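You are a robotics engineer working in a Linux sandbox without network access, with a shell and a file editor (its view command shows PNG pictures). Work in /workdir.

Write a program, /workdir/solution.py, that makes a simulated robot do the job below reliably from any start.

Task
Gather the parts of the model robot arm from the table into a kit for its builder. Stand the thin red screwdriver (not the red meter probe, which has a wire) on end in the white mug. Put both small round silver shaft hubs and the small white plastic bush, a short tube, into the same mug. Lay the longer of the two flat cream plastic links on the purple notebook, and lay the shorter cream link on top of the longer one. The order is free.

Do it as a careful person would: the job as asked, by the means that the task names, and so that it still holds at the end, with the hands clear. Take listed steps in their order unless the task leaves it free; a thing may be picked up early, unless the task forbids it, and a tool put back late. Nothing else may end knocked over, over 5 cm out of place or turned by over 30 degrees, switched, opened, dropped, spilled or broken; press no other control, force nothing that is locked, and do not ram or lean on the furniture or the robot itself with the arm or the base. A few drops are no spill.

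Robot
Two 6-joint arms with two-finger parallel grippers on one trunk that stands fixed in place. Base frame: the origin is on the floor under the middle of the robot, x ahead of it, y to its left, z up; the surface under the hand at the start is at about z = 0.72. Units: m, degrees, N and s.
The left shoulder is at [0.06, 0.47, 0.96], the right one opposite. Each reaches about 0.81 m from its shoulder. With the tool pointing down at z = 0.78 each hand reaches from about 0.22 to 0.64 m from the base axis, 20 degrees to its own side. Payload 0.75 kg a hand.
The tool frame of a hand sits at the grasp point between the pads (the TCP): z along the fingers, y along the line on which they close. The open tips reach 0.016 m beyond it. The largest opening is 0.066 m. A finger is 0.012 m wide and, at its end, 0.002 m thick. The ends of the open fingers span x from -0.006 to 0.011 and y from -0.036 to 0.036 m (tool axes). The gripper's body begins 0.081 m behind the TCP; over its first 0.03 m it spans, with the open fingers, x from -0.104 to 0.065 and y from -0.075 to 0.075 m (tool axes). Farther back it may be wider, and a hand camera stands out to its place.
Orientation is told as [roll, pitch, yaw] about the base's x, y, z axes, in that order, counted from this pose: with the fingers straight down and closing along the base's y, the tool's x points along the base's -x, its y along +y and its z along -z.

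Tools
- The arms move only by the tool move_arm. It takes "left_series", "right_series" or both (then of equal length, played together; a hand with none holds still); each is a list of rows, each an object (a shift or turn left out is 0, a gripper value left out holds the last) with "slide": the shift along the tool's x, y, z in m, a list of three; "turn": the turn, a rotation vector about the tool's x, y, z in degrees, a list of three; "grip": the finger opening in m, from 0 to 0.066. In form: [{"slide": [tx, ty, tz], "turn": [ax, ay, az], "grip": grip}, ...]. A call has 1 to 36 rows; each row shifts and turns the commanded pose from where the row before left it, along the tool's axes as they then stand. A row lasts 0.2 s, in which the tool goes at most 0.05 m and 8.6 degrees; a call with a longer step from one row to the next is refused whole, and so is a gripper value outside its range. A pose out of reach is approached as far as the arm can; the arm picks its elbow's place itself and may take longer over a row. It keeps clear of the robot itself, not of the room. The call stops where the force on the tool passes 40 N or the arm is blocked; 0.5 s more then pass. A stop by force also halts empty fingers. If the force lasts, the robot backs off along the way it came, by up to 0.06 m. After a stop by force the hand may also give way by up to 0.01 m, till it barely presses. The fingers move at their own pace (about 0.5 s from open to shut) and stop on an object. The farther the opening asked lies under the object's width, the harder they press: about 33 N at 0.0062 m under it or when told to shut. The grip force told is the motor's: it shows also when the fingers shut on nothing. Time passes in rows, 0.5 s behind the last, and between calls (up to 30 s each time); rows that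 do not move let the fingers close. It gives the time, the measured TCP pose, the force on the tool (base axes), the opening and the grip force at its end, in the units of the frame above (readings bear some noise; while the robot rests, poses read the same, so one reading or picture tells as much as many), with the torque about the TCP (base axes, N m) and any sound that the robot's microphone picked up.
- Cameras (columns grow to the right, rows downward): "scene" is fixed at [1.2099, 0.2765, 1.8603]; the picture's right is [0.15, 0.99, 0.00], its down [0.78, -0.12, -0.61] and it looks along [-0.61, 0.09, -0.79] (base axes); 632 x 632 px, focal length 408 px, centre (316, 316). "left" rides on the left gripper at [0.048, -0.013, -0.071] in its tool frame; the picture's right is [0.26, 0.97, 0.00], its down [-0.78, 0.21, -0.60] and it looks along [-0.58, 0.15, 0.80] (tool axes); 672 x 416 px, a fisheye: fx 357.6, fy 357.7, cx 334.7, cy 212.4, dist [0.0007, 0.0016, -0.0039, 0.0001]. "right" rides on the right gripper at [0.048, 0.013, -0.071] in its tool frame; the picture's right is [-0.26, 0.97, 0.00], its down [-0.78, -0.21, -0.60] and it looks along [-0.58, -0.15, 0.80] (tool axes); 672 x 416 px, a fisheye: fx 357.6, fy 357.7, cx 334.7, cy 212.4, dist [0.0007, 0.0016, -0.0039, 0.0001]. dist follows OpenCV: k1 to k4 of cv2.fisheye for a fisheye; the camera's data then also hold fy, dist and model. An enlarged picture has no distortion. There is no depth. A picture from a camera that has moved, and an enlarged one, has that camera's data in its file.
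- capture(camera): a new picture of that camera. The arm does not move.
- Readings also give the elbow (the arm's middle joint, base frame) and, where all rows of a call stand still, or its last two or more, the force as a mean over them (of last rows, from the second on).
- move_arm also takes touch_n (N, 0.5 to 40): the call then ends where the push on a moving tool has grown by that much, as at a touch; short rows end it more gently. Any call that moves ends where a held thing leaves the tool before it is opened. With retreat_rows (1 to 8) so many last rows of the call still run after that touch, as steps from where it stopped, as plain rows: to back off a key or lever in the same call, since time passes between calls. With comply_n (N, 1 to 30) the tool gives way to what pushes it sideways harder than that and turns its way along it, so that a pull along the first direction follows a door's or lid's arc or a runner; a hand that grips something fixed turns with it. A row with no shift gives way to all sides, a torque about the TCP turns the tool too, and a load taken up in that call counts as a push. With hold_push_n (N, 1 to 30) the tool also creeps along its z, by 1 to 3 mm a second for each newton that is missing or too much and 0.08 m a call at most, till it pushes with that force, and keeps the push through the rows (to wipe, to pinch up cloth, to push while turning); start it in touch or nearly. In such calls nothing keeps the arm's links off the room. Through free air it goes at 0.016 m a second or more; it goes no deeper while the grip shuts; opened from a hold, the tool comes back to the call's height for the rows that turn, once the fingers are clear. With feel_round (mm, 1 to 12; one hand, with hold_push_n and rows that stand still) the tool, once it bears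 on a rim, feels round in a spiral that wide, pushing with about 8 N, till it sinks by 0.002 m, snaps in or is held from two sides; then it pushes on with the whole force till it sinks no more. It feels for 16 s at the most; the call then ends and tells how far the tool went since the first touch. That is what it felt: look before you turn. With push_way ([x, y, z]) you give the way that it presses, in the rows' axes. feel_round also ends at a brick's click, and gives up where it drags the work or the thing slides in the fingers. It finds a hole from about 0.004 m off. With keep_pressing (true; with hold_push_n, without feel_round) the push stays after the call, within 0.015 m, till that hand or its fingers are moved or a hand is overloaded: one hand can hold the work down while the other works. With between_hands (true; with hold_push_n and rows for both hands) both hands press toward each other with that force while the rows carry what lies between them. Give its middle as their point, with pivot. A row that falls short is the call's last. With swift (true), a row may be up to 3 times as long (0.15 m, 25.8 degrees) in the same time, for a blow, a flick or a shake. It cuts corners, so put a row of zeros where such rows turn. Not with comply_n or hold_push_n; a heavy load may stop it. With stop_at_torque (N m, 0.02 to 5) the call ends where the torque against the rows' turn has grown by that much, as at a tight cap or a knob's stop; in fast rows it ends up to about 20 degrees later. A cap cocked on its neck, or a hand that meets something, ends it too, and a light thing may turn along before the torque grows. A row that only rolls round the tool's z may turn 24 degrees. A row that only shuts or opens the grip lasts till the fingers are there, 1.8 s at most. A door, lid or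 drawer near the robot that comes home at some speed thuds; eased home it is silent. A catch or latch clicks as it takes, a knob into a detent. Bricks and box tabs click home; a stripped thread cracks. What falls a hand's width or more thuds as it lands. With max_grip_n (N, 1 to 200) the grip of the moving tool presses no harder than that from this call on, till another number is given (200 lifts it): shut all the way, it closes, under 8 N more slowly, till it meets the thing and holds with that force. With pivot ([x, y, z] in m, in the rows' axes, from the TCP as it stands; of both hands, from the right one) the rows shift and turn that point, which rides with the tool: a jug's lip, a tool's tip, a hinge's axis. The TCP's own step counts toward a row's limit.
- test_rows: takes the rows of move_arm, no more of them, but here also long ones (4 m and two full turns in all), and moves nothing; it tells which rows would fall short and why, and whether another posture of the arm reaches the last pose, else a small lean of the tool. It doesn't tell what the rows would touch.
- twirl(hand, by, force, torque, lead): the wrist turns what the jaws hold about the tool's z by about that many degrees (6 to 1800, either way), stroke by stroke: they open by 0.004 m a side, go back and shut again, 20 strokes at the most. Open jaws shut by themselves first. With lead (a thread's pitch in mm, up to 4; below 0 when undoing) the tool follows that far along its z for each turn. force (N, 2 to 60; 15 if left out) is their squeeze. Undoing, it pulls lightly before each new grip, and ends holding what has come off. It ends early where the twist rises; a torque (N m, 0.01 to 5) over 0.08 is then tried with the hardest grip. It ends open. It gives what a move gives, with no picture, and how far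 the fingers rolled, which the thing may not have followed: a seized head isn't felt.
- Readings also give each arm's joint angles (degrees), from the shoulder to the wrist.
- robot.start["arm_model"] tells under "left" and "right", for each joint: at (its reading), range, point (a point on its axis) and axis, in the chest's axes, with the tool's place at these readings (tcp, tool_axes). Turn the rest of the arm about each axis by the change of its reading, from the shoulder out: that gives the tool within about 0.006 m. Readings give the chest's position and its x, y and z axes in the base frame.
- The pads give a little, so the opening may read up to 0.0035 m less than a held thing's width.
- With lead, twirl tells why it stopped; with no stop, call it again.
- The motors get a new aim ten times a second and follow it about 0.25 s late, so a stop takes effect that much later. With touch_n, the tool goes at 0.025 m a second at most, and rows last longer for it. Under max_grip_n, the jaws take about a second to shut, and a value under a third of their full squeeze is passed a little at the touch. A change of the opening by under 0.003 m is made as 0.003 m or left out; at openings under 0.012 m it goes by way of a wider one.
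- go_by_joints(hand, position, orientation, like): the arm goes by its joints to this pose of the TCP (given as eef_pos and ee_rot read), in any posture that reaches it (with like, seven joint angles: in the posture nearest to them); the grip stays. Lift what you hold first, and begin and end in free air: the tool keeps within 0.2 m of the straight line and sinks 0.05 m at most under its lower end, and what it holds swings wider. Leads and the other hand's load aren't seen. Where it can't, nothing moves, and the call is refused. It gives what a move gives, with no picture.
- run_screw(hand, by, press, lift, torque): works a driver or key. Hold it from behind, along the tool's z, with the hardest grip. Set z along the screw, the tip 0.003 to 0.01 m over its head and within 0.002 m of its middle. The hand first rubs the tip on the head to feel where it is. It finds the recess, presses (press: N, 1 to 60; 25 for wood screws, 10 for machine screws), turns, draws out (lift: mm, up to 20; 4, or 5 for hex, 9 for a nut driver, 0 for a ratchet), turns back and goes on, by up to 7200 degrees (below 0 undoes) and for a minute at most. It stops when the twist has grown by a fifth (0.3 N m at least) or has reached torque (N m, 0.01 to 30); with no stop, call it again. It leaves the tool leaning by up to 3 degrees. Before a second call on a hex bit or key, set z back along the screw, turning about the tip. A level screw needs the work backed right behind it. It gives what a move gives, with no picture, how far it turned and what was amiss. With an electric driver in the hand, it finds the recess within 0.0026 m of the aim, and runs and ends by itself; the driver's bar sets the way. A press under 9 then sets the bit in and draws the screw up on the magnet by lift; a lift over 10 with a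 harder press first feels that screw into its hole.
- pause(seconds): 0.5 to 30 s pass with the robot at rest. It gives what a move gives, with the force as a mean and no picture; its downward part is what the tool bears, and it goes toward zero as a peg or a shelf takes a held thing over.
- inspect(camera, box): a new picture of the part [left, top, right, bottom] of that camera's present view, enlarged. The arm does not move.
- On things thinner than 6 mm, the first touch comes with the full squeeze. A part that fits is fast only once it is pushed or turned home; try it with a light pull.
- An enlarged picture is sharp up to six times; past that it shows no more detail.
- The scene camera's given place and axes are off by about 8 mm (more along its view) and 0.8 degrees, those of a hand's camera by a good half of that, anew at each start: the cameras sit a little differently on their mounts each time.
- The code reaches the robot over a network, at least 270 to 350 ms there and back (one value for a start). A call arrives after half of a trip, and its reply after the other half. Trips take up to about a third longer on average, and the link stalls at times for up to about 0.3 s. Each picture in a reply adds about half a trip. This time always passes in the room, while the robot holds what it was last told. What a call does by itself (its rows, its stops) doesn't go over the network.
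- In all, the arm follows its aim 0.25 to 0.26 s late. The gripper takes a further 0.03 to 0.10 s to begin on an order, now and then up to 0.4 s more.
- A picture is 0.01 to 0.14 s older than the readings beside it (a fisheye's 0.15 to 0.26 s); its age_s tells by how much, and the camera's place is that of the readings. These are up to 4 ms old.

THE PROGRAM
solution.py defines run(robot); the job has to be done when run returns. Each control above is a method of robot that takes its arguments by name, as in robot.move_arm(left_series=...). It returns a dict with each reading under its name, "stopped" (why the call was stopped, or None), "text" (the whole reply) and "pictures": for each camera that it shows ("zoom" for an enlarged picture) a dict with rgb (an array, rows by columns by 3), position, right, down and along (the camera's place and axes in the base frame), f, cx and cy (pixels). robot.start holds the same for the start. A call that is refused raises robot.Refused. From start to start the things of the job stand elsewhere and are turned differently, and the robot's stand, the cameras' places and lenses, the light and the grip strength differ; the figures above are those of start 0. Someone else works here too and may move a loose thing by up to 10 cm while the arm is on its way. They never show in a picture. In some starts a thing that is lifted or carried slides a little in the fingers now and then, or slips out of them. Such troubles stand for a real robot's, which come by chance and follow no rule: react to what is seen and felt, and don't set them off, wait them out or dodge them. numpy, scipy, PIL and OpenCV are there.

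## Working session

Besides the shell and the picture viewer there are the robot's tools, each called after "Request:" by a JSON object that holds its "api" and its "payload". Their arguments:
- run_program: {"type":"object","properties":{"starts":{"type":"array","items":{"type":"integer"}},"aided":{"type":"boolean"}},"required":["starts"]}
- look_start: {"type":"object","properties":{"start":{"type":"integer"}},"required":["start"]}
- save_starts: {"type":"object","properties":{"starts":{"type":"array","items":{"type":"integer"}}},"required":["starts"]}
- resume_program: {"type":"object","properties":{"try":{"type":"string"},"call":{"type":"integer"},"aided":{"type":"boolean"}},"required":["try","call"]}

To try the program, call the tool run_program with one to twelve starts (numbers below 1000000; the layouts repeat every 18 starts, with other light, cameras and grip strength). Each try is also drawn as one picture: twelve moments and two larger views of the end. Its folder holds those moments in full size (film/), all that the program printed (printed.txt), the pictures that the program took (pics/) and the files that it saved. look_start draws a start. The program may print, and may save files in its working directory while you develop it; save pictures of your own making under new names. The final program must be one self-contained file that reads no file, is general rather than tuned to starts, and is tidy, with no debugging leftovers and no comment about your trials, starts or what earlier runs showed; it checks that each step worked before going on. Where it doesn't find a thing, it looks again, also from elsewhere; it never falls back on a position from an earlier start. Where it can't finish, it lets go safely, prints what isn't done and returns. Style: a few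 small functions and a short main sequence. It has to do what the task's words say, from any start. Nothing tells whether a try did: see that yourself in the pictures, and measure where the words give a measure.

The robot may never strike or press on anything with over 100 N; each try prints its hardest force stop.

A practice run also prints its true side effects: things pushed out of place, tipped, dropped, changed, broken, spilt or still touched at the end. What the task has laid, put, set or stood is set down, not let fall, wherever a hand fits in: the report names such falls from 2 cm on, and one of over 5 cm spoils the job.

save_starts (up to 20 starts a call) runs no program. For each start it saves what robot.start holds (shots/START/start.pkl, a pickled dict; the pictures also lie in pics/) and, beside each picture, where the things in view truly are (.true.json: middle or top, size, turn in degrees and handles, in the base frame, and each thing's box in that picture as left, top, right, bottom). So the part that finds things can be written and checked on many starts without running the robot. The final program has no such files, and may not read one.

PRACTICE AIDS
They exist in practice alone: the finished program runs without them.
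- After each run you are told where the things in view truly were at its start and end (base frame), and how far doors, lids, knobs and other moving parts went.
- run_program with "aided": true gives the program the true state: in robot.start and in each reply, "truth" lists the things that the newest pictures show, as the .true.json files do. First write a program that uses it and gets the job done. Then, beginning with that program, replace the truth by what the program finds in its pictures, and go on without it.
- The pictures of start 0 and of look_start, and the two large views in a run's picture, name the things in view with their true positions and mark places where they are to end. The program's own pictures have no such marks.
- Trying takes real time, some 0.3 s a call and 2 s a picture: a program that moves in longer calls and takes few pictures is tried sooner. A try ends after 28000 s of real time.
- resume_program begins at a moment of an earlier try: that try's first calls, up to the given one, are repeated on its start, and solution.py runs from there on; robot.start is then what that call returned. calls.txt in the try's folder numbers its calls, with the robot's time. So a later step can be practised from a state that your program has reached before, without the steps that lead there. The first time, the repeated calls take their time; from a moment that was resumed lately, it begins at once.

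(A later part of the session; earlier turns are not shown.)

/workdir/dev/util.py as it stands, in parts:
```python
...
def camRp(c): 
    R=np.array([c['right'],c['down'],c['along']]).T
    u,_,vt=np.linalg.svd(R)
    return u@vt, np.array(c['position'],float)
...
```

View /workdir/dev/v.png

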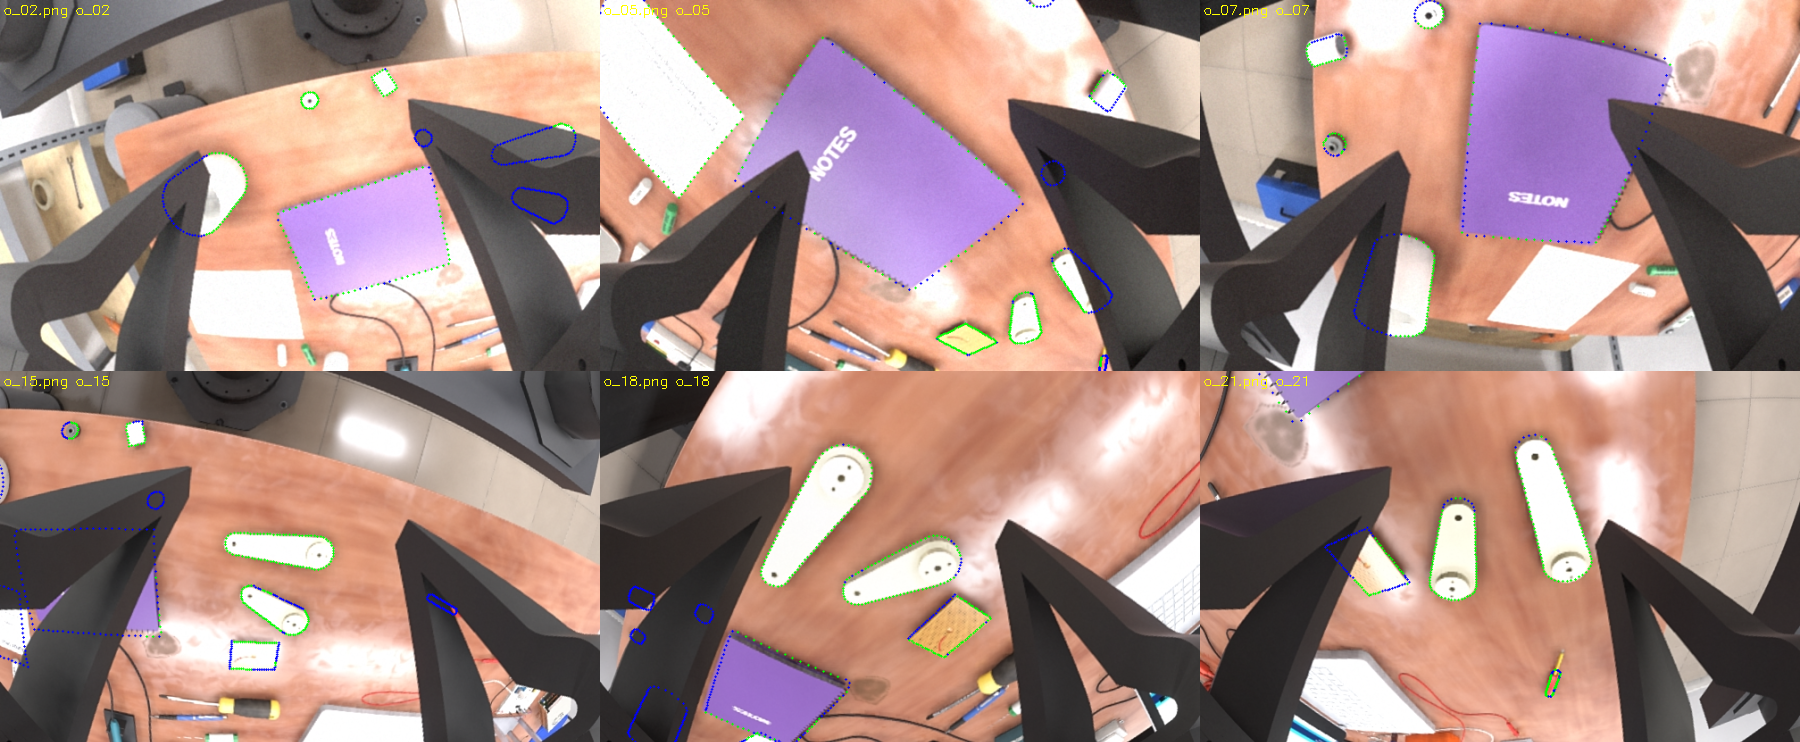

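```bash
cd /workdir; for r in 18 26 32; do echo $r; python3 dev/gt.py runs/005_start$r | awk '{ if ($(NF-1)<=1.0) print }' | sed 's/cam \[[^]]*\]//'; done
```

```text
18
0 right ([0.3, -0.35, 1.05], 0, 20) rot [-0.9  0.9  2.7]  tcp [5.7 2.4 6.3] 142 180 sd 0.6 4.9
1 right ([0.42, -0.35, 1.05], 0, 20) rot [0.  0.1 2.4]  tcp [ 0.5 -2.4 -1.8] 123 169 sd 0.7 4.4
2 right ([0.3, -0.1, 1.05], 0, 20) rot [ 0.8 -2.2  2.8]  tcp [-9.1 -4.5 -6.7] 128 151 sd 1.0 6.9
3 right ([0.3, -0.1, 0.95], 0, 0) rot [-0.4 -0.6  2.8]  tcp [-1.1  2.5  0.4] 168 188 sd 0.5 2.9
4 right ([0.36, -0.1, 0.9], 0, 0) rot [ 0.3 -1.2  3.2]  tcp [-3.2 -1.6 -1.1] 135 178 sd 0.6 2.5
5 right ([0.4, -0.15, 0.9], 60, 0) rot [-0.8  0.5  3.1]  tcp [ 1.3 -0.8  2.5] 232 270 sd 0.8 3.5
6 right ([0.45, -0.15, 0.9], 120, 0) rot [-1.2 -0.8  3.1]  tcp [ 0.1 -2.   2. ] 213 271 sd 0.6 2.7
7 right ([0.42, 0, 0.9], -60, 0) rot [-0.1 -1.   2.2]  tcp [ 1.3  0.8 -0.7] 156 188 sd 0.6 3.1
8 right ([0.42, -0.02, 0.9], -100, 0) rot [ 0.5 -0.8  2.5]  tcp [ 3.1 -0.8  2.9] 109 151 sd 0.6 3.2
9 right ([0.4, -0.3, 0.92], 60, 0) rot [-1.2  1.1  3.1]  tcp [ 3.1 -0.7  4.5] 230 289 sd 0.5 2.1
10 right ([0.4, -0.25, 0.85], 60, 0) rot [-1.1 -0.2  3.2]  tcp [-1.8  0.4  1.1] 138 202 sd 0.4 1.4
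11 right ([0.35, -0.05, 0.82], 0, 0) rot [ 0.2 -0.7  3.3]  tcp [-2.5  0.7  0.9] 121 155 sd 0.3 1.3
12 right ([0.35, -0.05, 0.92], 0, 0) rot [ 0.5 -1.2  3.2]  tcp [-3.3 -2.9 -1.1] 179 205 sd 0.4 1.6
13 left ([0.3, 0.35, 1.05], 0, 20) rot [4.4 3.  2.3]  tcp [ 5.7 -9.9 15.6] 139 187 sd 0.9 8.3
15 left ([0.3, 0.1, 1.05], 0, 20) rot [3.7 1.7 1.4]  tcp [ 8.1 -2.7 -0.3] 223 286 sd 0.6 4.3
16 left ([0.3, 0.1, 0.95], 0, 0) rot [3.1 1.3 2.1]  tcp [ 7.8  2.4 -4.6] 212 252 sd 0.5 2.2
17 left ([0.33, 0.15, 0.9], 0, 0) rot [2.5 1.3 1.9]  tcp [ 5.5  4.  -3.5] 210 260 sd 0.3 1.4
18 left ([0.4, 0.25, 0.9], -60, 0) rot [1.  1.2 1.8]  tcp [ 4.9  2.3 -3.6] 168 214 sd 0.7 2.8
19 left ([0.45, 0.25, 0.9], -120, 0) rot [0.7 1.7 1.9]  tcp [ 3.4 -0.9 -5.1] 247 275 sd 0.5 2.0
20 left ([0.55, 0.15, 0.9], -180, 0) rot [0.8 1.6 2.1]  tcp [-2.3  0.6 -4.6] 190 212 sd 0.4 1.8
21 left ([0.42, 0.05, 0.9], 60, 0) rot [3.9 0.5 2. ]  tcp [ -1.2  -0.1 -12.6] 166 191 sd 0.7 3.6
22 left ([0.42, 0.05, 0.9], 100, 0) rot [3.1 2.  2.3]  tcp [  1.4   3.1 -10.3] 156 201 sd 0.6 2.9
23 left ([0.33, 0.2, 0.82], 0, 0) rot [ 4.  -0.8  2.6]  tcp [  0.2  -0.5 -11.5] 131 169 sd 0.7 4.0
24 left ([0.33, 0.2, 0.92], 0, 0) rot [2.9 1.7 2. ]  tcp [ 5.6  2.2 -1.6] 190 218 sd 0.4 1.7
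26
0 right ([0.3, -0.35, 1.05], 0, 20) rot [ 1.9 -2.  -0.2]  tcp [ -1.5   9.1 -13.5] 149 194 sd 0.5 3.2
1 right ([0.42, -0.35, 1.05], 0, 20) rot [ 2.2 -3.2  0.1]  tcp [ -5.1   3.6 -14.8] 159 226 sd 0.8 4.7
3 right ([0.3, -0.1, 0.95], 0, 0) rot [ 3.1 -0.1 -0.1]  tcp [-1.3  5.3 -5. ] 195 277 sd 0.5 2.4
4 right ([0.36, -0.1, 0.9], 0, 0) rot [ 3.6 -1.  -0.2]  tcp [-1.3  1.8 -4.8] 147 190 sd 0.5 2.3
5 right ([0.4, -0.15, 0.9], 60, 0) rot [ 2.9  0.1 -0.2]  tcp [ 4.8 11.5 -3. ] 207 279 sd 0.6 3.1
6 right ([0.45, -0.15, 0.9], 120, 0) rot [ 4.3 -0.8  1.2]  tcp [ 1.7 11.2 -8. ] 183 234 sd 0.8 4.3
7 right ([0.42, 0, 0.9], -60, 0) rot [ 2.9 -0.9  0.3]  tcp [-2.6  5.9 -3.7] 98 116 sd 1.0 5.1
8 right ([0.42, -0.02, 0.9], -100, 0) rot [ 4.7  0.9 -0.4]  tcp [-4.2 -1.3  1. ] 147 165 sd 1.0 4.5
9 right ([0.4, -0.3, 0.92], 60, 0) rot [ 2.5 -1.7 -0.6]  tcp [ 3.2  9.8 -3.9] 158 194 sd 0.9 4.4
10 right ([0.4, -0.25, 0.85], 60, 0) rot [ 2.3 -0.6 -0.7]  tcp [ 4.6  9.4 -1.7] 157 209 sd 0.7 2.8
11 right ([0.35, -0.05, 0.82], 0, 0) rot [ 2.9 -0.3 -0.6]  tcp [ 1.1  5.4 -3.7] 114 137 sd 0.4 1.2
12 right ([0.35, -0.05, 0.92], 0, 0) rot [ 3.1 -0.3 -0.1]  tcp [-0.7  4.7 -4.1] 147 205 sd 0.5 2.3
16 left ([0.3, 0.1, 0.95], 0, 0) rot [ 1.2 -2.   0.1]  tcp [ 7.5 -8.4  4.7] 181 225 sd 0.7 3.7
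17 left ([0.33, 0.15, 0.9], 0, 0) rot [ 2.7 -2.6 -0.7]  tcp [  5.3 -11.   -2. ] 161 191 sd 0.6 2.5
18 left ([0.4, 0.25, 0.9], -60, 0) rot [ 3.  -1.  -1.5]  tcp [ 2.6 -5.9 -0.3] 223 261 sd 1.0 4.0
19 left ([0.45, 0.25, 0.9], -120, 0) rot [ 4.9 -1.9 -0.4]  tcp [-3.9 -2.9  8. ] 148 200 sd 0.8 3.7
20 left ([0.55, 0.15, 0.9], -180, 0) rot [ 3.3 -2.3  1. ]  tcp [-1.5 -0.6 -3.3] 217 250 sd 0.6 2.3
21 left ([0.42, 0.05, 0.9], 60, 0) rot [ 2.3 -3.3  0. ]  tcp [ 4.8 -5.  -2. ] 131 161 sd 0.8 4.0
22 left ([0.42, 0.05, 0.9], 100, 0) rot [ 2.3 -2.9  0.2]  tcp [ 5.4 -0.8 -2.9] 188 204 sd 0.6 2.7
23 left ([0.33, 0.2, 0.82], 0, 0) rot [ 2.3 -2.  -1.7]  tcp [  1.8 -10.6  -2.1] 102 115 sd 1.0 3.5
32
1 right ([0.42, -0.35, 1.05], 0, 20) rot [-0.  -1.8 -2.8]  tcp [-2.5  0.6 -4.7] 178 226 sd 0.6 3.9
2 right ([0.3, -0.1, 1.05], 0, 20) rot [ 0.1 -1.3 -2.9]  tcp [-0.3  0.6 -6.4] 149 189 sd 1.0 6.2
3 right ([0.3, -0.1, 0.95], 0, 0) rot [ 0.8 -1.7 -3. ]  tcp [-1.5  1.8 -3.2] 191 218 sd 0.3 2.1
4 right ([0.36, -0.1, 0.9], 0, 0) rot [ 0.7 -2.  -2.7]  tcp [-0.2  0.6 -5.3] 191 252 sd 0.3 1.5
5 right ([0.4, -0.15, 0.9], 60, 0) rot [ 1.2 -1.2 -2.9]  tcp [-1.3  3.2 -4.5] 177 240 sd 0.3 1.4
6 right ([0.45, -0.15, 0.9], 120, 0) rot [ 0.8  0.2 -2.7]  tcp [-2.8  3.2 -2.9] 215 274 sd 0.5 2.7
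7 right ([0.42, 0, 0.9], -60, 0) rot [ 0.1 -1.9 -2.7]  tcp [-0.9 -2.  -2.8] 151 198 sd 0.5 2.3
9 right ([0.4, -0.3, 0.92], 60, 0) rot [ 1.  -1.2 -3.1]  tcp [-3.5  3.2 -2.4] 147 206 sd 0.4 2.1
10 right ([0.4, -0.25, 0.85], 60, 0) rot [ 1.1 -1.1 -3.1]  tcp [-2.1  3.6 -2.9] 135 195 sd 0.3 1.2
11 right ([0.35, -0.05, 0.82], 0, 0) rot [ 2.8  0.  -0.9]  tcp [  9.8  -3.2 -10.8] 65 70 sd 0.7 4.1
12 right ([0.35, -0.05, 0.92], 0, 0) rot [ 0.4 -1.8 -2.8]  tcp [ 0.1  1.4 -4.7] 101 135 sd 1.0 4.8
16 left ([0.3, 0.1, 0.95], 0, 0) rot [-1.8 -0.1  2.2]  tcp [ 7.1 -3.   6.6] 167 194 sd 0.8 4.9
17 left ([0.33, 0.15, 0.9], 0, 0) rot [-2.  -1.6  2.8]  tcp [ 2.5 -5.2  0.2] 159 184 sd 0.6 3.0
18 left ([0.4, 0.25, 0.9], -60, 0) rot [-2.2 -0.3  2.4]  tcp [ 3.  -7.8  3.1] 239 275 sd 0.5 2.0
19 left ([0.45, 0.25, 0.9], -120, 0) rot [-2.  -0.1  2.6]  tcp [-5.9 -6.3  1.8] 199 213 sd 0.7 3.4
20 left ([0.55, 0.15, 0.9], -180, 0) rot [-1.4 -0.1  2.5]  tcp [-7.3  2.3  5. ] 170 211 sd 0.7 3.1
21 left ([0.42, 0.05, 0.9], 60, 0) rot [-2.6 -0.3  2.4]  tcp [5.2 6.5 9. ] 168 222 sd 0.5 2.3
22 left ([0.42, 0.05, 0.9], 100, 0) rot [ 2.6 -1.7  1.3]  tcp [-4.6 -4.7 -2.4] 121 150 sd 0.8 3.5
23 left ([0.33, 0.2, 0.82], 0, 0) rot [-2.  -2.   2.7]  tcp [ 2.4 -4.9 -2.2] 127 131 sd 0.9 4.5
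24 left ([0.33, 0.2, 0.92], 0, 0) rot [-1.6 -0.4  2.6]  tcp [ 7.7 -4.1  5.7] 146 175 sd 0.5 2.7
```

```bash
cd /workdir; cat > dev/t3.py <<'E'
import sys; sys.path.insert(0,'dev')
from util import *
np.set_printoptions(precision=4,suppress=True,linewidth=200)
def ray(c,uv):
    R,p=camRp(c)
    if c.get('model')=='fisheye':
        x=(uv[0]-c['cx'])/c['f']; y=(uv[1]-c['cy'])/c['fy']; r=np.hypot(x,y); d=np.array([x/r*np.sin(r),y/r*np.sin(r),np.cos(r)])
    else: d=np.array([(uv[0]-c['cx'])/c['f'],(uv[1]-c['cy'])/c['f'],1])
    return p,R@d/np.linalg.norm(d)
def tri(obs):
    A=np.zeros((3,3)); b=np.zeros(3)
    for i,uv in obs:
        p,d=ray(pickle.load(open(f'shots/{i}/start.pkl','rb'))['pictures']['scene'],uv); M=np.eye(3)-np.outer(d,d); A+=M; b+=M@p
    return np.linalg.solve(A,b)
print('front left top corner',tri([(0,(367,258)),(1,(990-632,178)),(5,(1617-1264,803-632)),(7,(1125-632,238)),(9,(495,887-632)),(13,(987-632,270)),(14,(1563-1264,170))]))
print('bottom',tri([(0,(366,272)),(1,(988-632,193)),(7,(1122-632,265)),(9,(493,914-632)),(13,(987-632,284)),(14,(1562-1264,186))]))
# fingertips in the right camera, open
for i in [0,1,4,5,8,14,15,16]:
  s=pickle.load(open(f'shots/{i}/start.pkl','rb'))
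  for h in ['right','left']:
    c=s['pictures'][h]; rgb=c['rgb']; m=(rgb.max(2)<115)&(rgb.max(2).astype(int)-rgb.min(2)<35)
    m=cv2.morphologyEx(m.astype(np.uint8),cv2.MORPH_OPEN,np.ones((3,3)))
    n,l,st,_=cv2.connectedComponentsWithStats(m); out=[]
    Rt=Rot.from_euler('xyz',s[h+'_ee_rot'],degrees=True).as_matrix()@np.diag([-1,1,-1])
    for seed,dirn in [((190,300),(.5,-1)),((540,330),(-.5,-1))] if h=='right' else [((130,330),(.5,-1)),((480,300),(-.5,-1))]:
        ys,xs=np.nonzero(l==l[seed[1],seed[0]]); ok=(xs>170)&(xs<500)&(ys>70)&((xs<335)==(seed[0]<335)); xs,ys=xs[ok],ys[ok]
        k=np.argmax(xs*dirn[0]+ys*dirn[1]); p,d=ray(c,(xs[k],ys[k])); p=Rt.T@(p-s[h+'_eef_pos']); d=Rt.T@d
        out+=[(int(xs[k]),int(ys[k])),((p+d*(0.016-p[2])/d[2])*1000).round(1)]
    print(i,h,out)
E
python3 dev/t3.py
```

```text
front left top corner [0.1848 0.5895 0.8496]
bottom [0.1854 0.5978 0.7878]
0 right [(202, 196), array([  1.1, -42. ,  16. ]), (434, 139), array([ 1.8, 27.9, 16. ])]
0 left [(218, 119), array([  7.7, -33.7,  16. ]), (438, 173), array([ 6.9, 29. , 16. ])]
1 right [(213, 180), array([  5.6, -33.5,  16. ]), (439, 123), array([ 6.4, 32.1, 16. ])]
1 left [(224, 126), array([  6.6, -31.7,  16. ]), (451, 182), array([ 5.8, 34.2, 16. ])]
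4 right [(228, 183), array([  3.6, -29.7,  16. ]), (451, 128), array([ 4.7, 35. , 16. ])]
4 left [(222, 126), array([  6.2, -32.7,  16. ]), (435, 174), array([ 6.9, 28.1, 16. ])]
5 right [(196, 170), array([ 12.5, -39.1,  16. ]), (430, 109), array([13.3, 28.5, 16. ])]
5 left [(231, 110), array([ 11.2, -31.3,  16. ]), (464, 167), array([11.3, 34.9, 16. ])]
8 right [(233, 162), array([  9.9, -25.2,  16. ]), (335, 71), array([26.8,  8.9, 16. ])]
8 left [(223, 108), array([ 11.7, -32.8,  16. ]), (454, 165), array([11.4, 32.4, 16. ])]
14 right [(334, 71), array([27.8,  8. , 16. ]), (442, 112), array([10.9, 32.8, 16. ])]
14 left [(334, 71), array([27.5, -7.6, 16. ]), (429, 160), array([10.7, 24.3, 16. ])]
15 right [(210, 167), array([  8.7, -34.5,  16. ]), (439, 109), array([ 9.3, 30.9, 16. ])]
15 left [(222, 129), array([  5. , -32.1,  16. ]), (464, 189), array([ 4.2, 39.2, 16. ])]
16 right [(227, 163), array([  9.4, -26.5,  16. ]), (335, 71), array([26.1,  9.5, 16. ])]
16 left [(235, 116), array([ 10.2, -29.1,  16. ]), (469, 176), array([ 9.5, 38.7, 16. ])]
```

```bash
cd /workdir; cat > dev/core0.py <<'E'
import itertools
from collections import namedtuple
import cv2
import numpy as np
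from scipy.spatial.transform import Rotation

TABLE = 0.72
UP = np.array([0.0, 0.0, 1.0])
Pose = namedtuple('Pose', 'at yaw pitch')
UPPER, FORE, WRIST = 0.3058, 0.3001, 0.1997

def turn(yaw, pitch=0.0):
    return Rotation.from_euler('ZY', [yaw, pitch], degrees=True).as_matrix()
def tool_axes(pose):
    return turn(pose.yaw, pose.pitch) * [-1, 1, -1]
def wrap(a):
    return (a + 180) % 360 - 180
def unit(v):
    return v / np.linalg.norm(v, axis=-1, keepdims=True)

class Hand:
    def __init__(self, robot, name):
        self.robot, self.name = robot, name
        side = 1 if name == 'left' else -1
        self.side = side
        self.shoulder = np.array([0.06, 0.47 * side, 0.96])
        self.reading = robot.start
        self.skew = np.eye(3)
        at, axes = self.measured()
        self.aim = Pose(at, 0.0, 0.0)
        self.command = at, axes
        pic = robot.start['pictures'][name]
        self.lens = pic
        self.eye = axes.T @ (pic['position'] - at)
        self.optics = axes.T @ np.array([pic['right'], pic['down'], pic['along']]).T
    def read(self, what):
        return self.reading[f'{self.name}_{what}']
    def measured(self):
        axes = Rotation.from_euler('xyz', self.read('ee_rot'), degrees=True).as_matrix() * [-1, 1, -1]
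        return np.array(self.read('eef_pos')), self.skew @ axes
    def bearing(self, at):
        return np.degrees(np.arctan2(*(at - self.shoulder)[1::-1]))
    def reach(self, pose):
        """Margin to the joint limits in degrees."""
        axes = tool_axes(pose)
        w = pose.at - WRIST * axes[:, 2] - self.shoulder
        span, out = np.linalg.norm(w), unit(w * [1, 1, 0])
        if not 0.2 < span < UPPER + FORE:
            return -99
        half = np.arccos((UPPER**2 + span**2 - FORE**2) / (2 * UPPER * span))
        rise = np.arcsin(w[2] / span) + half
        fore = unit(w - UPPER * (np.cos(rise) * out + np.sin(rise) * UP))
        bend = np.degrees(np.arccos(fore @ axes[:, 2]))
        roll = np.degrees(np.arccos(unit(np.cross(fore, axes[:, 2])) @ axes[:, 1]))
        return min(np.degrees(rise) - 13, np.degrees(half) - 14, bend - 20, 118 - bend, 165 - roll)
    def move(self, *poses, step=0.04, grip=None, **options):
        rows = []
        for goal in poses:
            start = self.aim
            b = self.bearing(goal.at - WRIST * tool_axes(goal)[:, 2])
            goal = goal._replace(yaw=b + wrap(goal.yaw - b))
            n = int(max(np.linalg.norm(goal.at - start.at) / step, np.hypot(goal.yaw - start.yaw, goal.pitch - start.pitch) / 8)) + 1
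            for k in np.arange(1, n + 1) / n:
                pose = Pose(*(a + k * (b - a) for a, b in zip(start, goal)))
                at, axes = pose.at, self.skew.T @ tool_axes(pose)
                was_at, was_axes = self.command
                rows.append({'slide': (was_axes.T @ (at - was_at)).tolist(),
                             'turn': Rotation.from_matrix(was_axes.T @ axes).as_rotvec(degrees=True).tolist()})
                self.command = at, axes
            self.aim = goal
        if grip is not None:
            rows[0]['grip'] = grip
        for i in range(0, len(rows), 36):
            self.reading = self.robot.move_arm(**{self.name + '_series': rows[i:i + 36]}, **options)
            if self.reading['stopped']:
                print('STOP', self.reading['stopped'])
                return False
        return True
    def pixel(self, point):
        at, axes = self.measured()
        v = unit((axes.T @ (point - at) - self.eye) @ self.optics)
        return self.lens['f'] * np.arccos(v[2]) * unit(v[:2]) + [self.lens['cx'], self.lens['cy']]
    def sight(self, pixel):
        d = (np.array(pixel) - [self.lens['cx'], self.lens['cy']]) / self.lens['f']
        a = np.linalg.norm(d)
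        return self.optics @ np.r_[np.sin(a) * d / a, np.cos(a)]
    def viewpoint(self, point, distance, lean=(0.08, 0)):
        best = []
        for yaw, pitch in itertools.product(range(-180, 180, 15), range(-20, 31, 5)):
            axes = tool_axes(Pose(0, yaw, pitch))
            ray = axes @ self.sight((335, 135))
            pose = Pose(point - distance * ray - axes @ self.eye, yaw, pitch)
            if self.reach(pose) > 0 and pose.at[0] > 0.25:
                best.append((np.linalg.norm(ray[:2] - lean) + abs(wrap(yaw - self.aim.yaw)) / 1500, pose))
        return min(best, key=lambda b: b[0])[1] if best else None
E
cat > dev/tail_collect.py <<'E'

import pickle
LOG=[]
def snap(hand,box,tag,grip):
    c=hand.robot.inspect(camera=hand.name,box=[int(b) for b in box])
    LOG.append(dict(hand=hand.name,tag=tag,aim=tuple(hand.aim),grip=grip,box=box,read={k:v for k,v in hand.reading.items() if k not in('pictures','text','truth')},pic=c['pictures']['zoom'],truth=c['truth']))
def box_at(hand,point,half):
    u=hand.pixel(point); u=np.clip(u,half,[672-half,416-half]); return [u[0]-half,u[1]-half,u[0]+half,u[1]+half]
def up(p,z): return p._replace(at=np.r_[p.at[:2],z])
def run(robot):
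    rng=np.random.default_rng(int(abs(robot.start['pictures']['scene']['position'][0])*1e4))
    H={n:Hand(robot,n) for n in ('left','right')}
    H['left'].move(Pose(np.array([.3,.42,1.03]),0,0))
    for name in ('right','left'):
        h=H[name]; s=h.side; T={}
        for x,y in [(.36,.38),(.5,.28),(.36,.14),(.46,.02)]:
            p=h.viewpoint(np.array([x,s*y,TABLE]),.38)
            h.move(p); snap(h,[185,0,485,300],'survey',.066)
            print(name,x,y,p,np.round(h.measured()[0]-p.at,4))
            for t in LOG[-1]['truth']: T[t['name'],tuple(t['centre'])]=t
        for (n,c),t in T.items():
            c=np.array(c)
            if n not in (['shaft hub','nylon bush','mug','notebook'] if s<0 else ['long link','short link','insulated screwdriver']): continue
            if n=='mug': c=c-turn(t['yaw'])@[.019,0,0]
            if n in('notebook',):
                p=h.viewpoint(c,.28)
                if p is None: continue
                h.move(up(h.aim,max(h.aim.at[2],.93)),up(p,max(p.at[2],.93)),p); snap(h,[160,0,510,350],n,.066); continue
            yaws={'shaft hub':range(0,360,30),'mug':range(0,360,30),'insulated screwdriver':[t['yaw']+90,t['yaw']-90]}.get(n,[t['yaw'],t['yaw']+180])
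            z=.815 if n=='mug' else .72
            mug=[np.array(k[1]) for k in T if k[0]=='mug']
            near=n!='mug' and mug and np.linalg.norm((mug[0]-c)[:2])<.17
            hs=[.1,.045] if n=='mug' else [.11] if near else [.08,.05]
            P=[(abs(pt)+rng.random(),Pose(np.r_[c[:2],z+hs[-1]],y,pt)) for y in yaws for pt in (0,-15,15,-25,25)]
            P=[a for a in P if h.reach(a[1])>0 and (a[1].at+tool_axes(a[1])@[-.12,0,-.11])[0]>.22]
            if not P: print('none',n); continue
            p=min(P,key=lambda a:a[0])[1]; g={'shaft hub':.04,'nylon bush':.04,'mug':.02,'insulated screwdriver':.035}.get(n,.058)
            h.move(up(h.aim,max(h.aim.at[2],.93)),up(p,.95),grip=g)
            for dz in hs:
                h.move(up(p,z+dz)); print(n,np.round(h.measured()[0]-h.aim.at,4),h.aim[1:],h.read('ee_rot'))
                snap(h,box_at(h,np.r_[c[:2],z+.005],100 if n in('shaft hub','nylon bush') else 170),n,g)
        h.move(up(h.aim,.95),Pose(np.array([.3,s*.42,1.03]),0,0),grip=.066)
    pickle.dump(dict(log=LOG,start=robot.start),open('log.pkl','wb'))
E
cat dev/core0.py dev/tail_collect.py > solution.py
```

```text
(no output)
```

Request:
{"api": "run_program", "payload": {"starts": [22], "aided": true}}

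```text
start 22: the program ran to its end; ended at 96 s after 56 calls; force stops 0; side effects: none; picture: runs/006_start22/film.png
truly, at the start (base frame, m): insulated screwdriver middle [0.435, 0.435, 0.726], turned 164.0 degrees; mug middle [0.384, -0.3, 0.767], turned -60.0 degrees; motor stand middle [0.797, 0.904, 0.799], turned -98.0 degrees; shaft hub middle [0.295, -0.139, 0.726], turned -36.0 degrees; shaft hub middle [0.365, -0.007, 0.726], turned -113.0 degrees; nylon bush middle [0.289, -0.046, 0.73], turned 22.0 degrees; long link middle [0.398, 0.162, 0.728], turned -86.0 degrees; notebook middle [0.493, -0.097, 0.729], turned -171.0 degrees; short link middle [0.488, 0.175, 0.728], turned -114.0 degrees; circuit board middle [0.57, 0.16, 0.726], turned -85.0 degrees; iron cord middle [0.682, -0.058, 0.726]; spray button middle [0.74, -0.18, 0.844], slid to -0.0 (shut 0.0, open 0.006); wiring sheet middle [0.6, -0.33, 0.72], its own corners [[0.534, -0.22, 0.72], [0.519, -0.43, 0.721], [0.666, -0.44, 0.721], [0.681, -0.23, 0.72]], 100% lying open
truly, at the end (base frame, m): insulated screwdriver middle [0.435, 0.435, 0.726], turned 164.0 degrees; mug middle [0.384, -0.3, 0.767], turned -60.0 degrees; motor stand middle [0.797, 0.904, 0.799], turned -98.0 degrees; shaft hub middle [0.295, -0.139, 0.726], turned -36.0 degrees; shaft hub middle [0.365, -0.007, 0.726], turned -113.0 degrees; nylon bush middle [0.289, -0.046, 0.73], turned 22.0 degrees; long link middle [0.398, 0.162, 0.728], turned -86.0 degrees; notebook middle [0.493, -0.097, 0.729], turned -171.0 degrees; short link middle [0.476, 0.251, 0.728], turned -112.0 degrees; wiring sheet middle [0.6, -0.33, 0.72], its own corners [[0.534, -0.22, 0.72], [0.519, -0.43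, 0.721], [0.666, -0.44, 0.721], [0.681, -0.23, 0.72]], 100% lying open
truly, parts that move: spray button slides from 0 (shut) to 6 (open) mm: -0 at the start, -0 to -0 on the way, -0 at the end; enter key slides from 0 (shut) to 2 (open) mm: -0 at the start, -0 to -0 on the way, -0 at the end; space bar slides from 0 (shut) to 2 (open) mm: -0 at the start, -0 to -0 on the way, -0 at the end; heat dial turns from 0 (shut) to 270 (open) degrees: 0 at the start, 0 to 0 on the way, 0 at the end
right 0.36 0.38 Pose(at=array([ 0.339326  , -0.36140619,  1.01450126]), yaw=45, pitch=20) [ 0.0031  0.0035 -0.0057]
right 0.5 0.28 Pose(at=array([ 0.47521802, -0.26739058,  1.01450126]), yaw=60, pitch=20) [-0.0008 -0.0024  0.0053]
right 0.36 0.14 Pose(at=array([ 0.33521802, -0.12739058,  1.01450126]), yaw=60, pitch=20) [ 0.0018 -0.0026 -0.0076]
right 0.46 0.02 Pose(at=array([ 0.40481563, -0.03395943,  1.01028255]), yaw=165, pitch=30) [ 0.0011  0.0012 -0.0151]
mug [0.0009 0.0009 0.0073] (np.float64(-90.00000000000003), 0) [0.5, 1.1, -89.9]
mug [0.0024 0.002  0.0088] (np.float64(-90.00000000000003), 0) [0.6, 1.1, -89.9]
shaft hub [0.0052 0.0053 0.0097] (np.float64(-59.99999999999999), 0) [1.1, 0.5, -60.2]
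shaft hub [0.0054 0.006  0.0104] (np.float64(-59.99999999999999), 0) [1.1, 0.5, -60.1]
shaft hub [0.0057 0.0023 0.0107] (np.float64(-90.00000000000003), 0) [0.5, 0.6, -89.8]
shaft hub [0.0056 0.0028 0.0117] (np.float64(-90.00000000000003), 0) [0.5, 0.6, -89.9]
nylon bush [0.0025 0.0033 0.0091] (np.float64(22.0), 0) [0.5, -1.0, 22.0]
nylon bush [0.0024 0.0035 0.009 ] (np.float64(22.0), 0) [0.5, -1.0, 22.0]
left 0.36 0.38 Pose(at=array([0.33897393, 0.36221558, 1.01485087]), yaw=-45, pitch=20) [-0.0017 -0.      0.0005]
left 0.5 0.28 Pose(at=array([0.47508743, 0.26826352, 1.01485087]), yaw=-60, pitch=20) [-0.0015  0.0024  0.0015]
left 0.36 0.14 Pose(at=array([0.33508743, 0.12826352, 1.01485087]), yaw=-60, pitch=20) [ 0.0026  0.0024 -0.0097]
left 0.46 0.02 Pose(at=array([0.40562193, 0.03384069, 1.01076946]), yaw=-165, pitch=30) [ 0.0003 -0.0004 -0.0153]
insulated screwdriver [ 0.0038 -0.0035  0.007 ] (np.float64(74.0), 0) [-0.7, 0.8, 74.0]
insulated screwdriver [ 0.004  -0.0035  0.0071] (np.float64(74.0), 0) [-0.8, 0.7, 73.9]
long link [ 0.0031 -0.002   0.0092] (np.float64(94.00000000000003), 0) [-0.3, 0.6, 93.9]
long link [ 0.0035 -0.0025  0.0088] (np.float64(94.00000000000003), 0) [-0.3, 0.6, 93.9]
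short link [-0.0024 -0.0038  0.0099] (np.float64(66.00000000000001), 0) [-0.5, 0.4, 66.1]
short link [-0.0008 -0.0043  0.0087] (np.float64(66.00000000000001), 0) [-0.5, 0.4, 66.1]
```

```bash
cd /workdir; ls; ls dev runs; cat dev/core0.py; cat dev/tail_collect.py
```

```text
dev
pics
runs
shots
solution.py
start0
dev:
core0.py
gt.py
m0.png
m1.png
m2.png
mont.py
o_00.png
o_01.png
o_02.png
o_03.png
o_04.png
o_05.png
o_06.png
o_07.png
o_08.png
o_09.png
o_10.png
o_11.png
o_12.png
o_13.png
o_14.png
o_15.png
o_16.png
o_17.png
o_18.png
o_19.png
o_20.png
o_21.png
o_22.png
o_23.png
o_24.png
summ.py
t1.py
t2.py
t3.py
tail_collect.py
tile.py
util.py
v.png

runs:
002_start16
003_start16
004_start16
005_start18
005_start22
005_start26
005_start32
006_start22
import itertools
from collections import namedtuple
import cv2
import numpy as np
from scipy.spatial.transform import Rotation

TABLE = 0.72
UP = np.array([0.0, 0.0, 1.0])
Pose = namedtuple('Pose', 'at yaw pitch')
UPPER, FORE, WRIST = 0.3058, 0.3001, 0.1997

def turn(yaw, pitch=0.0):
    return Rotation.from_euler('ZY', [yaw, pitch], degrees=True).as_matrix()
def tool_axes(pose):
    return turn(pose.yaw, pose.pitch) * [-1, 1, -1]
def wrap(a):
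    return (a + 180) % 360 - 180
def unit(v):
    return v / np.linalg.norm(v, axis=-1, keepdims=True)

class Hand:
    def __init__(self, robot, name):
        self.robot, self.name = robot, name
        side = 1 if name == 'left' else -1
        self.side = side
        self.shoulder = np.array([0.06, 0.47 * side, 0.96])
        self.reading = robot.start
        self.skew = np.eye(3)
        at, axes = self.measured()
        self.aim = Pose(at, 0.0, 0.0)
        self.command = at, axes
        pic = robot.start['pictures'][name]
        self.lens = pic
        self.eye = axes.T @ (pic['position'] - at)
        self.optics = axes.T @ np.array([pic['right'], pic['down'], pic['along']]).T
    def read(self, what):
        return self.reading[f'{self.name}_{what}']
    def measured(self):
        axes = Rotation.from_euler('xyz', self.read('ee_rot'), degrees=True).as_matrix() * [-1, 1, -1]
        return np.array(self.read('eef_pos')), self.skew @ axes
    def bearing(self, at):
        return np.degrees(np.arctan2(*(at - self.shoulder)[1::-1]))
    def reach(self, pose):
        """Margin to the joint limits in degrees."""
        axes = tool_axes(pose)
        w = pose.at - WRIST * axes[:, 2] - self.shoulder
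        span, out = np.linalg.norm(w), unit(w * [1, 1, 0])
        if not 0.2 < span < UPPER + FORE:
            return -99
        half = np.arccos((UPPER**2 + span**2 - FORE**2) / (2 * UPPER * span))
        rise = np.arcsin(w[2] / span) + half
        fore = unit(w - UPPER * (np.cos(rise) * out + np.sin(rise) * UP))
        bend = np.degrees(np.arccos(fore @ axes[:, 2]))
        roll = np.degrees(np.arccos(unit(np.cross(fore, axes[:, 2])) @ axes[:, 1]))
        return min(np.degrees(rise) - 13, np.degrees(half) - 14, bend - 20, 118 - bend, 165 - roll)
    def move(self, *poses, step=0.04, grip=None, **options):
        rows = []
        for goal in poses:
            start = self.aim
            b = self.bearing(goal.at - WRIST * tool_axes(goal)[:, 2])
            goal = goal._replace(yaw=b + wrap(goal.yaw - b))
            n = int(max(np.linalg.norm(goal.at - start.at) / step, np.hypot(goal.yaw - start.yaw, goal.pitch - start.pitch) / 8)) + 1
            for k in np.arange(1, n + 1) / n:
                pose = Pose(*(a + k * (b - a) for a, b in zip(start, goal)))
                at, axes = pose.at, self.skew.T @ tool_axes(pose)
                was_at, was_axes = self.command
                rows.append({'slide': (was_axes.T @ (at - was_at)).tolist(),
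                             'turn': Rotation.from_matrix(was_axes.T @ axes).as_rotvec(degrees=True).tolist()})
                self.command = at, axes
            self.aim = goal
        if grip is not None:
            rows[0]['grip'] = grip
        for i in range(0, len(rows), 36):
            self.reading = self.robot.move_arm(**{self.name + '_series': rows[i:i + 36]}, **options)
            if self.reading['stopped']:
                print('STOP', self.reading['stopped'])
                return False
        return True
    def pixel(self, point):
        at, axes = self.measured()
        v = unit((axes.T @ (point - at) - self.eye) @ self.optics)
        return self.lens['f'] * np.arccos(v[2]) * unit(v[:2]) + [self.lens['cx'], self.lens['cy']]
    def sight(self, pixel):
        d = (np.array(pixel) - [self.lens['cx'], self.lens['cy']]) / self.lens['f']
        a = np.linalg.norm(d)
        return self.optics @ np.r_[np.sin(a) * d / a, np.cos(a)]
    def viewpoint(self, point, distance, lean=(0.08, 0)):
        best = []
        for yaw, pitch in itertools.product(range(-180, 180, 15), range(-20, 31, 5)):
            axes = tool_axes(Pose(0, yaw, pitch))
            ray = axes @ self.sight((335, 135))
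            pose = Pose(point - distance * ray - axes @ self.eye, yaw, pitch)
            if self.reach(pose) > 0 and pose.at[0] > 0.25:
                best.append((np.linalg.norm(ray[:2] - lean) + abs(wrap(yaw - self.aim.yaw)) / 1500, pose))
        return min(best, key=lambda b: b[0])[1] if best else None

import pickle
LOG=[]
def snap(hand,box,tag,grip):
    c=hand.robot.inspect(camera=hand.name,box=[int(b) for b in box])
    LOG.append(dict(hand=hand.name,tag=tag,aim=tuple(hand.aim),grip=grip,box=box,read={k:v for k,v in hand.reading.items() if k not in('pictures','text','truth')},pic=c['pictures']['zoom'],truth=c['truth']))
def box_at(hand,point,half):
    u=hand.pixel(point); u=np.clip(u,half,[672-half,416-half]); return [u[0]-half,u[1]-half,u[0]+half,u[1]+half]
def up(p,z): return p._replace(at=np.r_[p.at[:2],z])
def run(robot):
    rng=np.random.default_rng(int(abs(robot.start['pictures']['scene']['position'][0])*1e4))
    H={n:Hand(robot,n) for n in ('left','right')}
    H['left'].move(Pose(np.array([.3,.42,1.03]),0,0))
    for name in ('right','left'):
        h=H[name]; s=h.side; T={}
        for x,y in [(.36,.38),(.5,.28),(.36,.14),(.46,.02)]:
            p=h.viewpoint(np.array([x,s*y,TABLE]),.38)
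            h.move(p); snap(h,[185,0,485,300],'survey',.066)
            print(name,x,y,p,np.round(h.measured()[0]-p.at,4))
            for t in LOG[-1]['truth']: T[t['name'],tuple(t['centre'])]=t
        for (n,c),t in T.items():
            c=np.array(c)
            if n not in (['shaft hub','nylon bush','mug','notebook'] if s<0 else ['long link','short link','insulated screwdriver']): continue
            if n=='mug': c=c-turn(t['yaw'])@[.019,0,0]
            if n in('notebook',):
                p=h.viewpoint(c,.28)
                if p is None: continue
                h.move(up(h.aim,max(h.aim.at[2],.93)),up(p,max(p.at[2],.93)),p); snap(h,[160,0,510,350],n,.066); continue
            yaws={'shaft hub':range(0,360,30),'mug':range(0,360,30),'insulated screwdriver':[t['yaw']+90,t['yaw']-90]}.get(n,[t['yaw'],t['yaw']+180])
            z=.815 if n=='mug' else .72
            mug=[np.array(k[1]) for k in T if k[0]=='mug']
            near=n!='mug' and mug and np.linalg.norm((mug[0]-c)[:2])<.17
            hs=[.1,.045] if n=='mug' else [.11] if near else [.08,.05]
            P=[(abs(pt)+rng.random(),Pose(np.r_[c[:2],z+hs[-1]],y,pt)) for y in yaws for pt in (0,-15,15,-25,25)]
            P=[a for a in P if h.reach(a[1])>0 and (a[1].at+tool_axes(a[1])@[-.12,0,-.11])[0]>.22]
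            if not P: print('none',n); continue
            p=min(P,key=lambda a:a[0])[1]; g={'shaft hub':.04,'nylon bush':.04,'mug':.02,'insulated screwdriver':.035}.get(n,.058)
            h.move(up(h.aim,max(h.aim.at[2],.93)),up(p,.95),grip=g)
            for dz in hs:
                h.move(up(p,z+dz)); print(n,np.round(h.measured()[0]-h.aim.at,4),h.aim[1:],h.read('ee_rot'))
                snap(h,box_at(h,np.r_[c[:2],z+.005],100 if n in('shaft hub','nylon bush') else 170),n,g)
        h.move(up(h.aim,.95),Pose(np.array([.3,s*.42,1.03]),0,0),grip=.066)
    pickle.dump(dict(log=LOG,start=robot.start),open('log.pkl','wb'))
```

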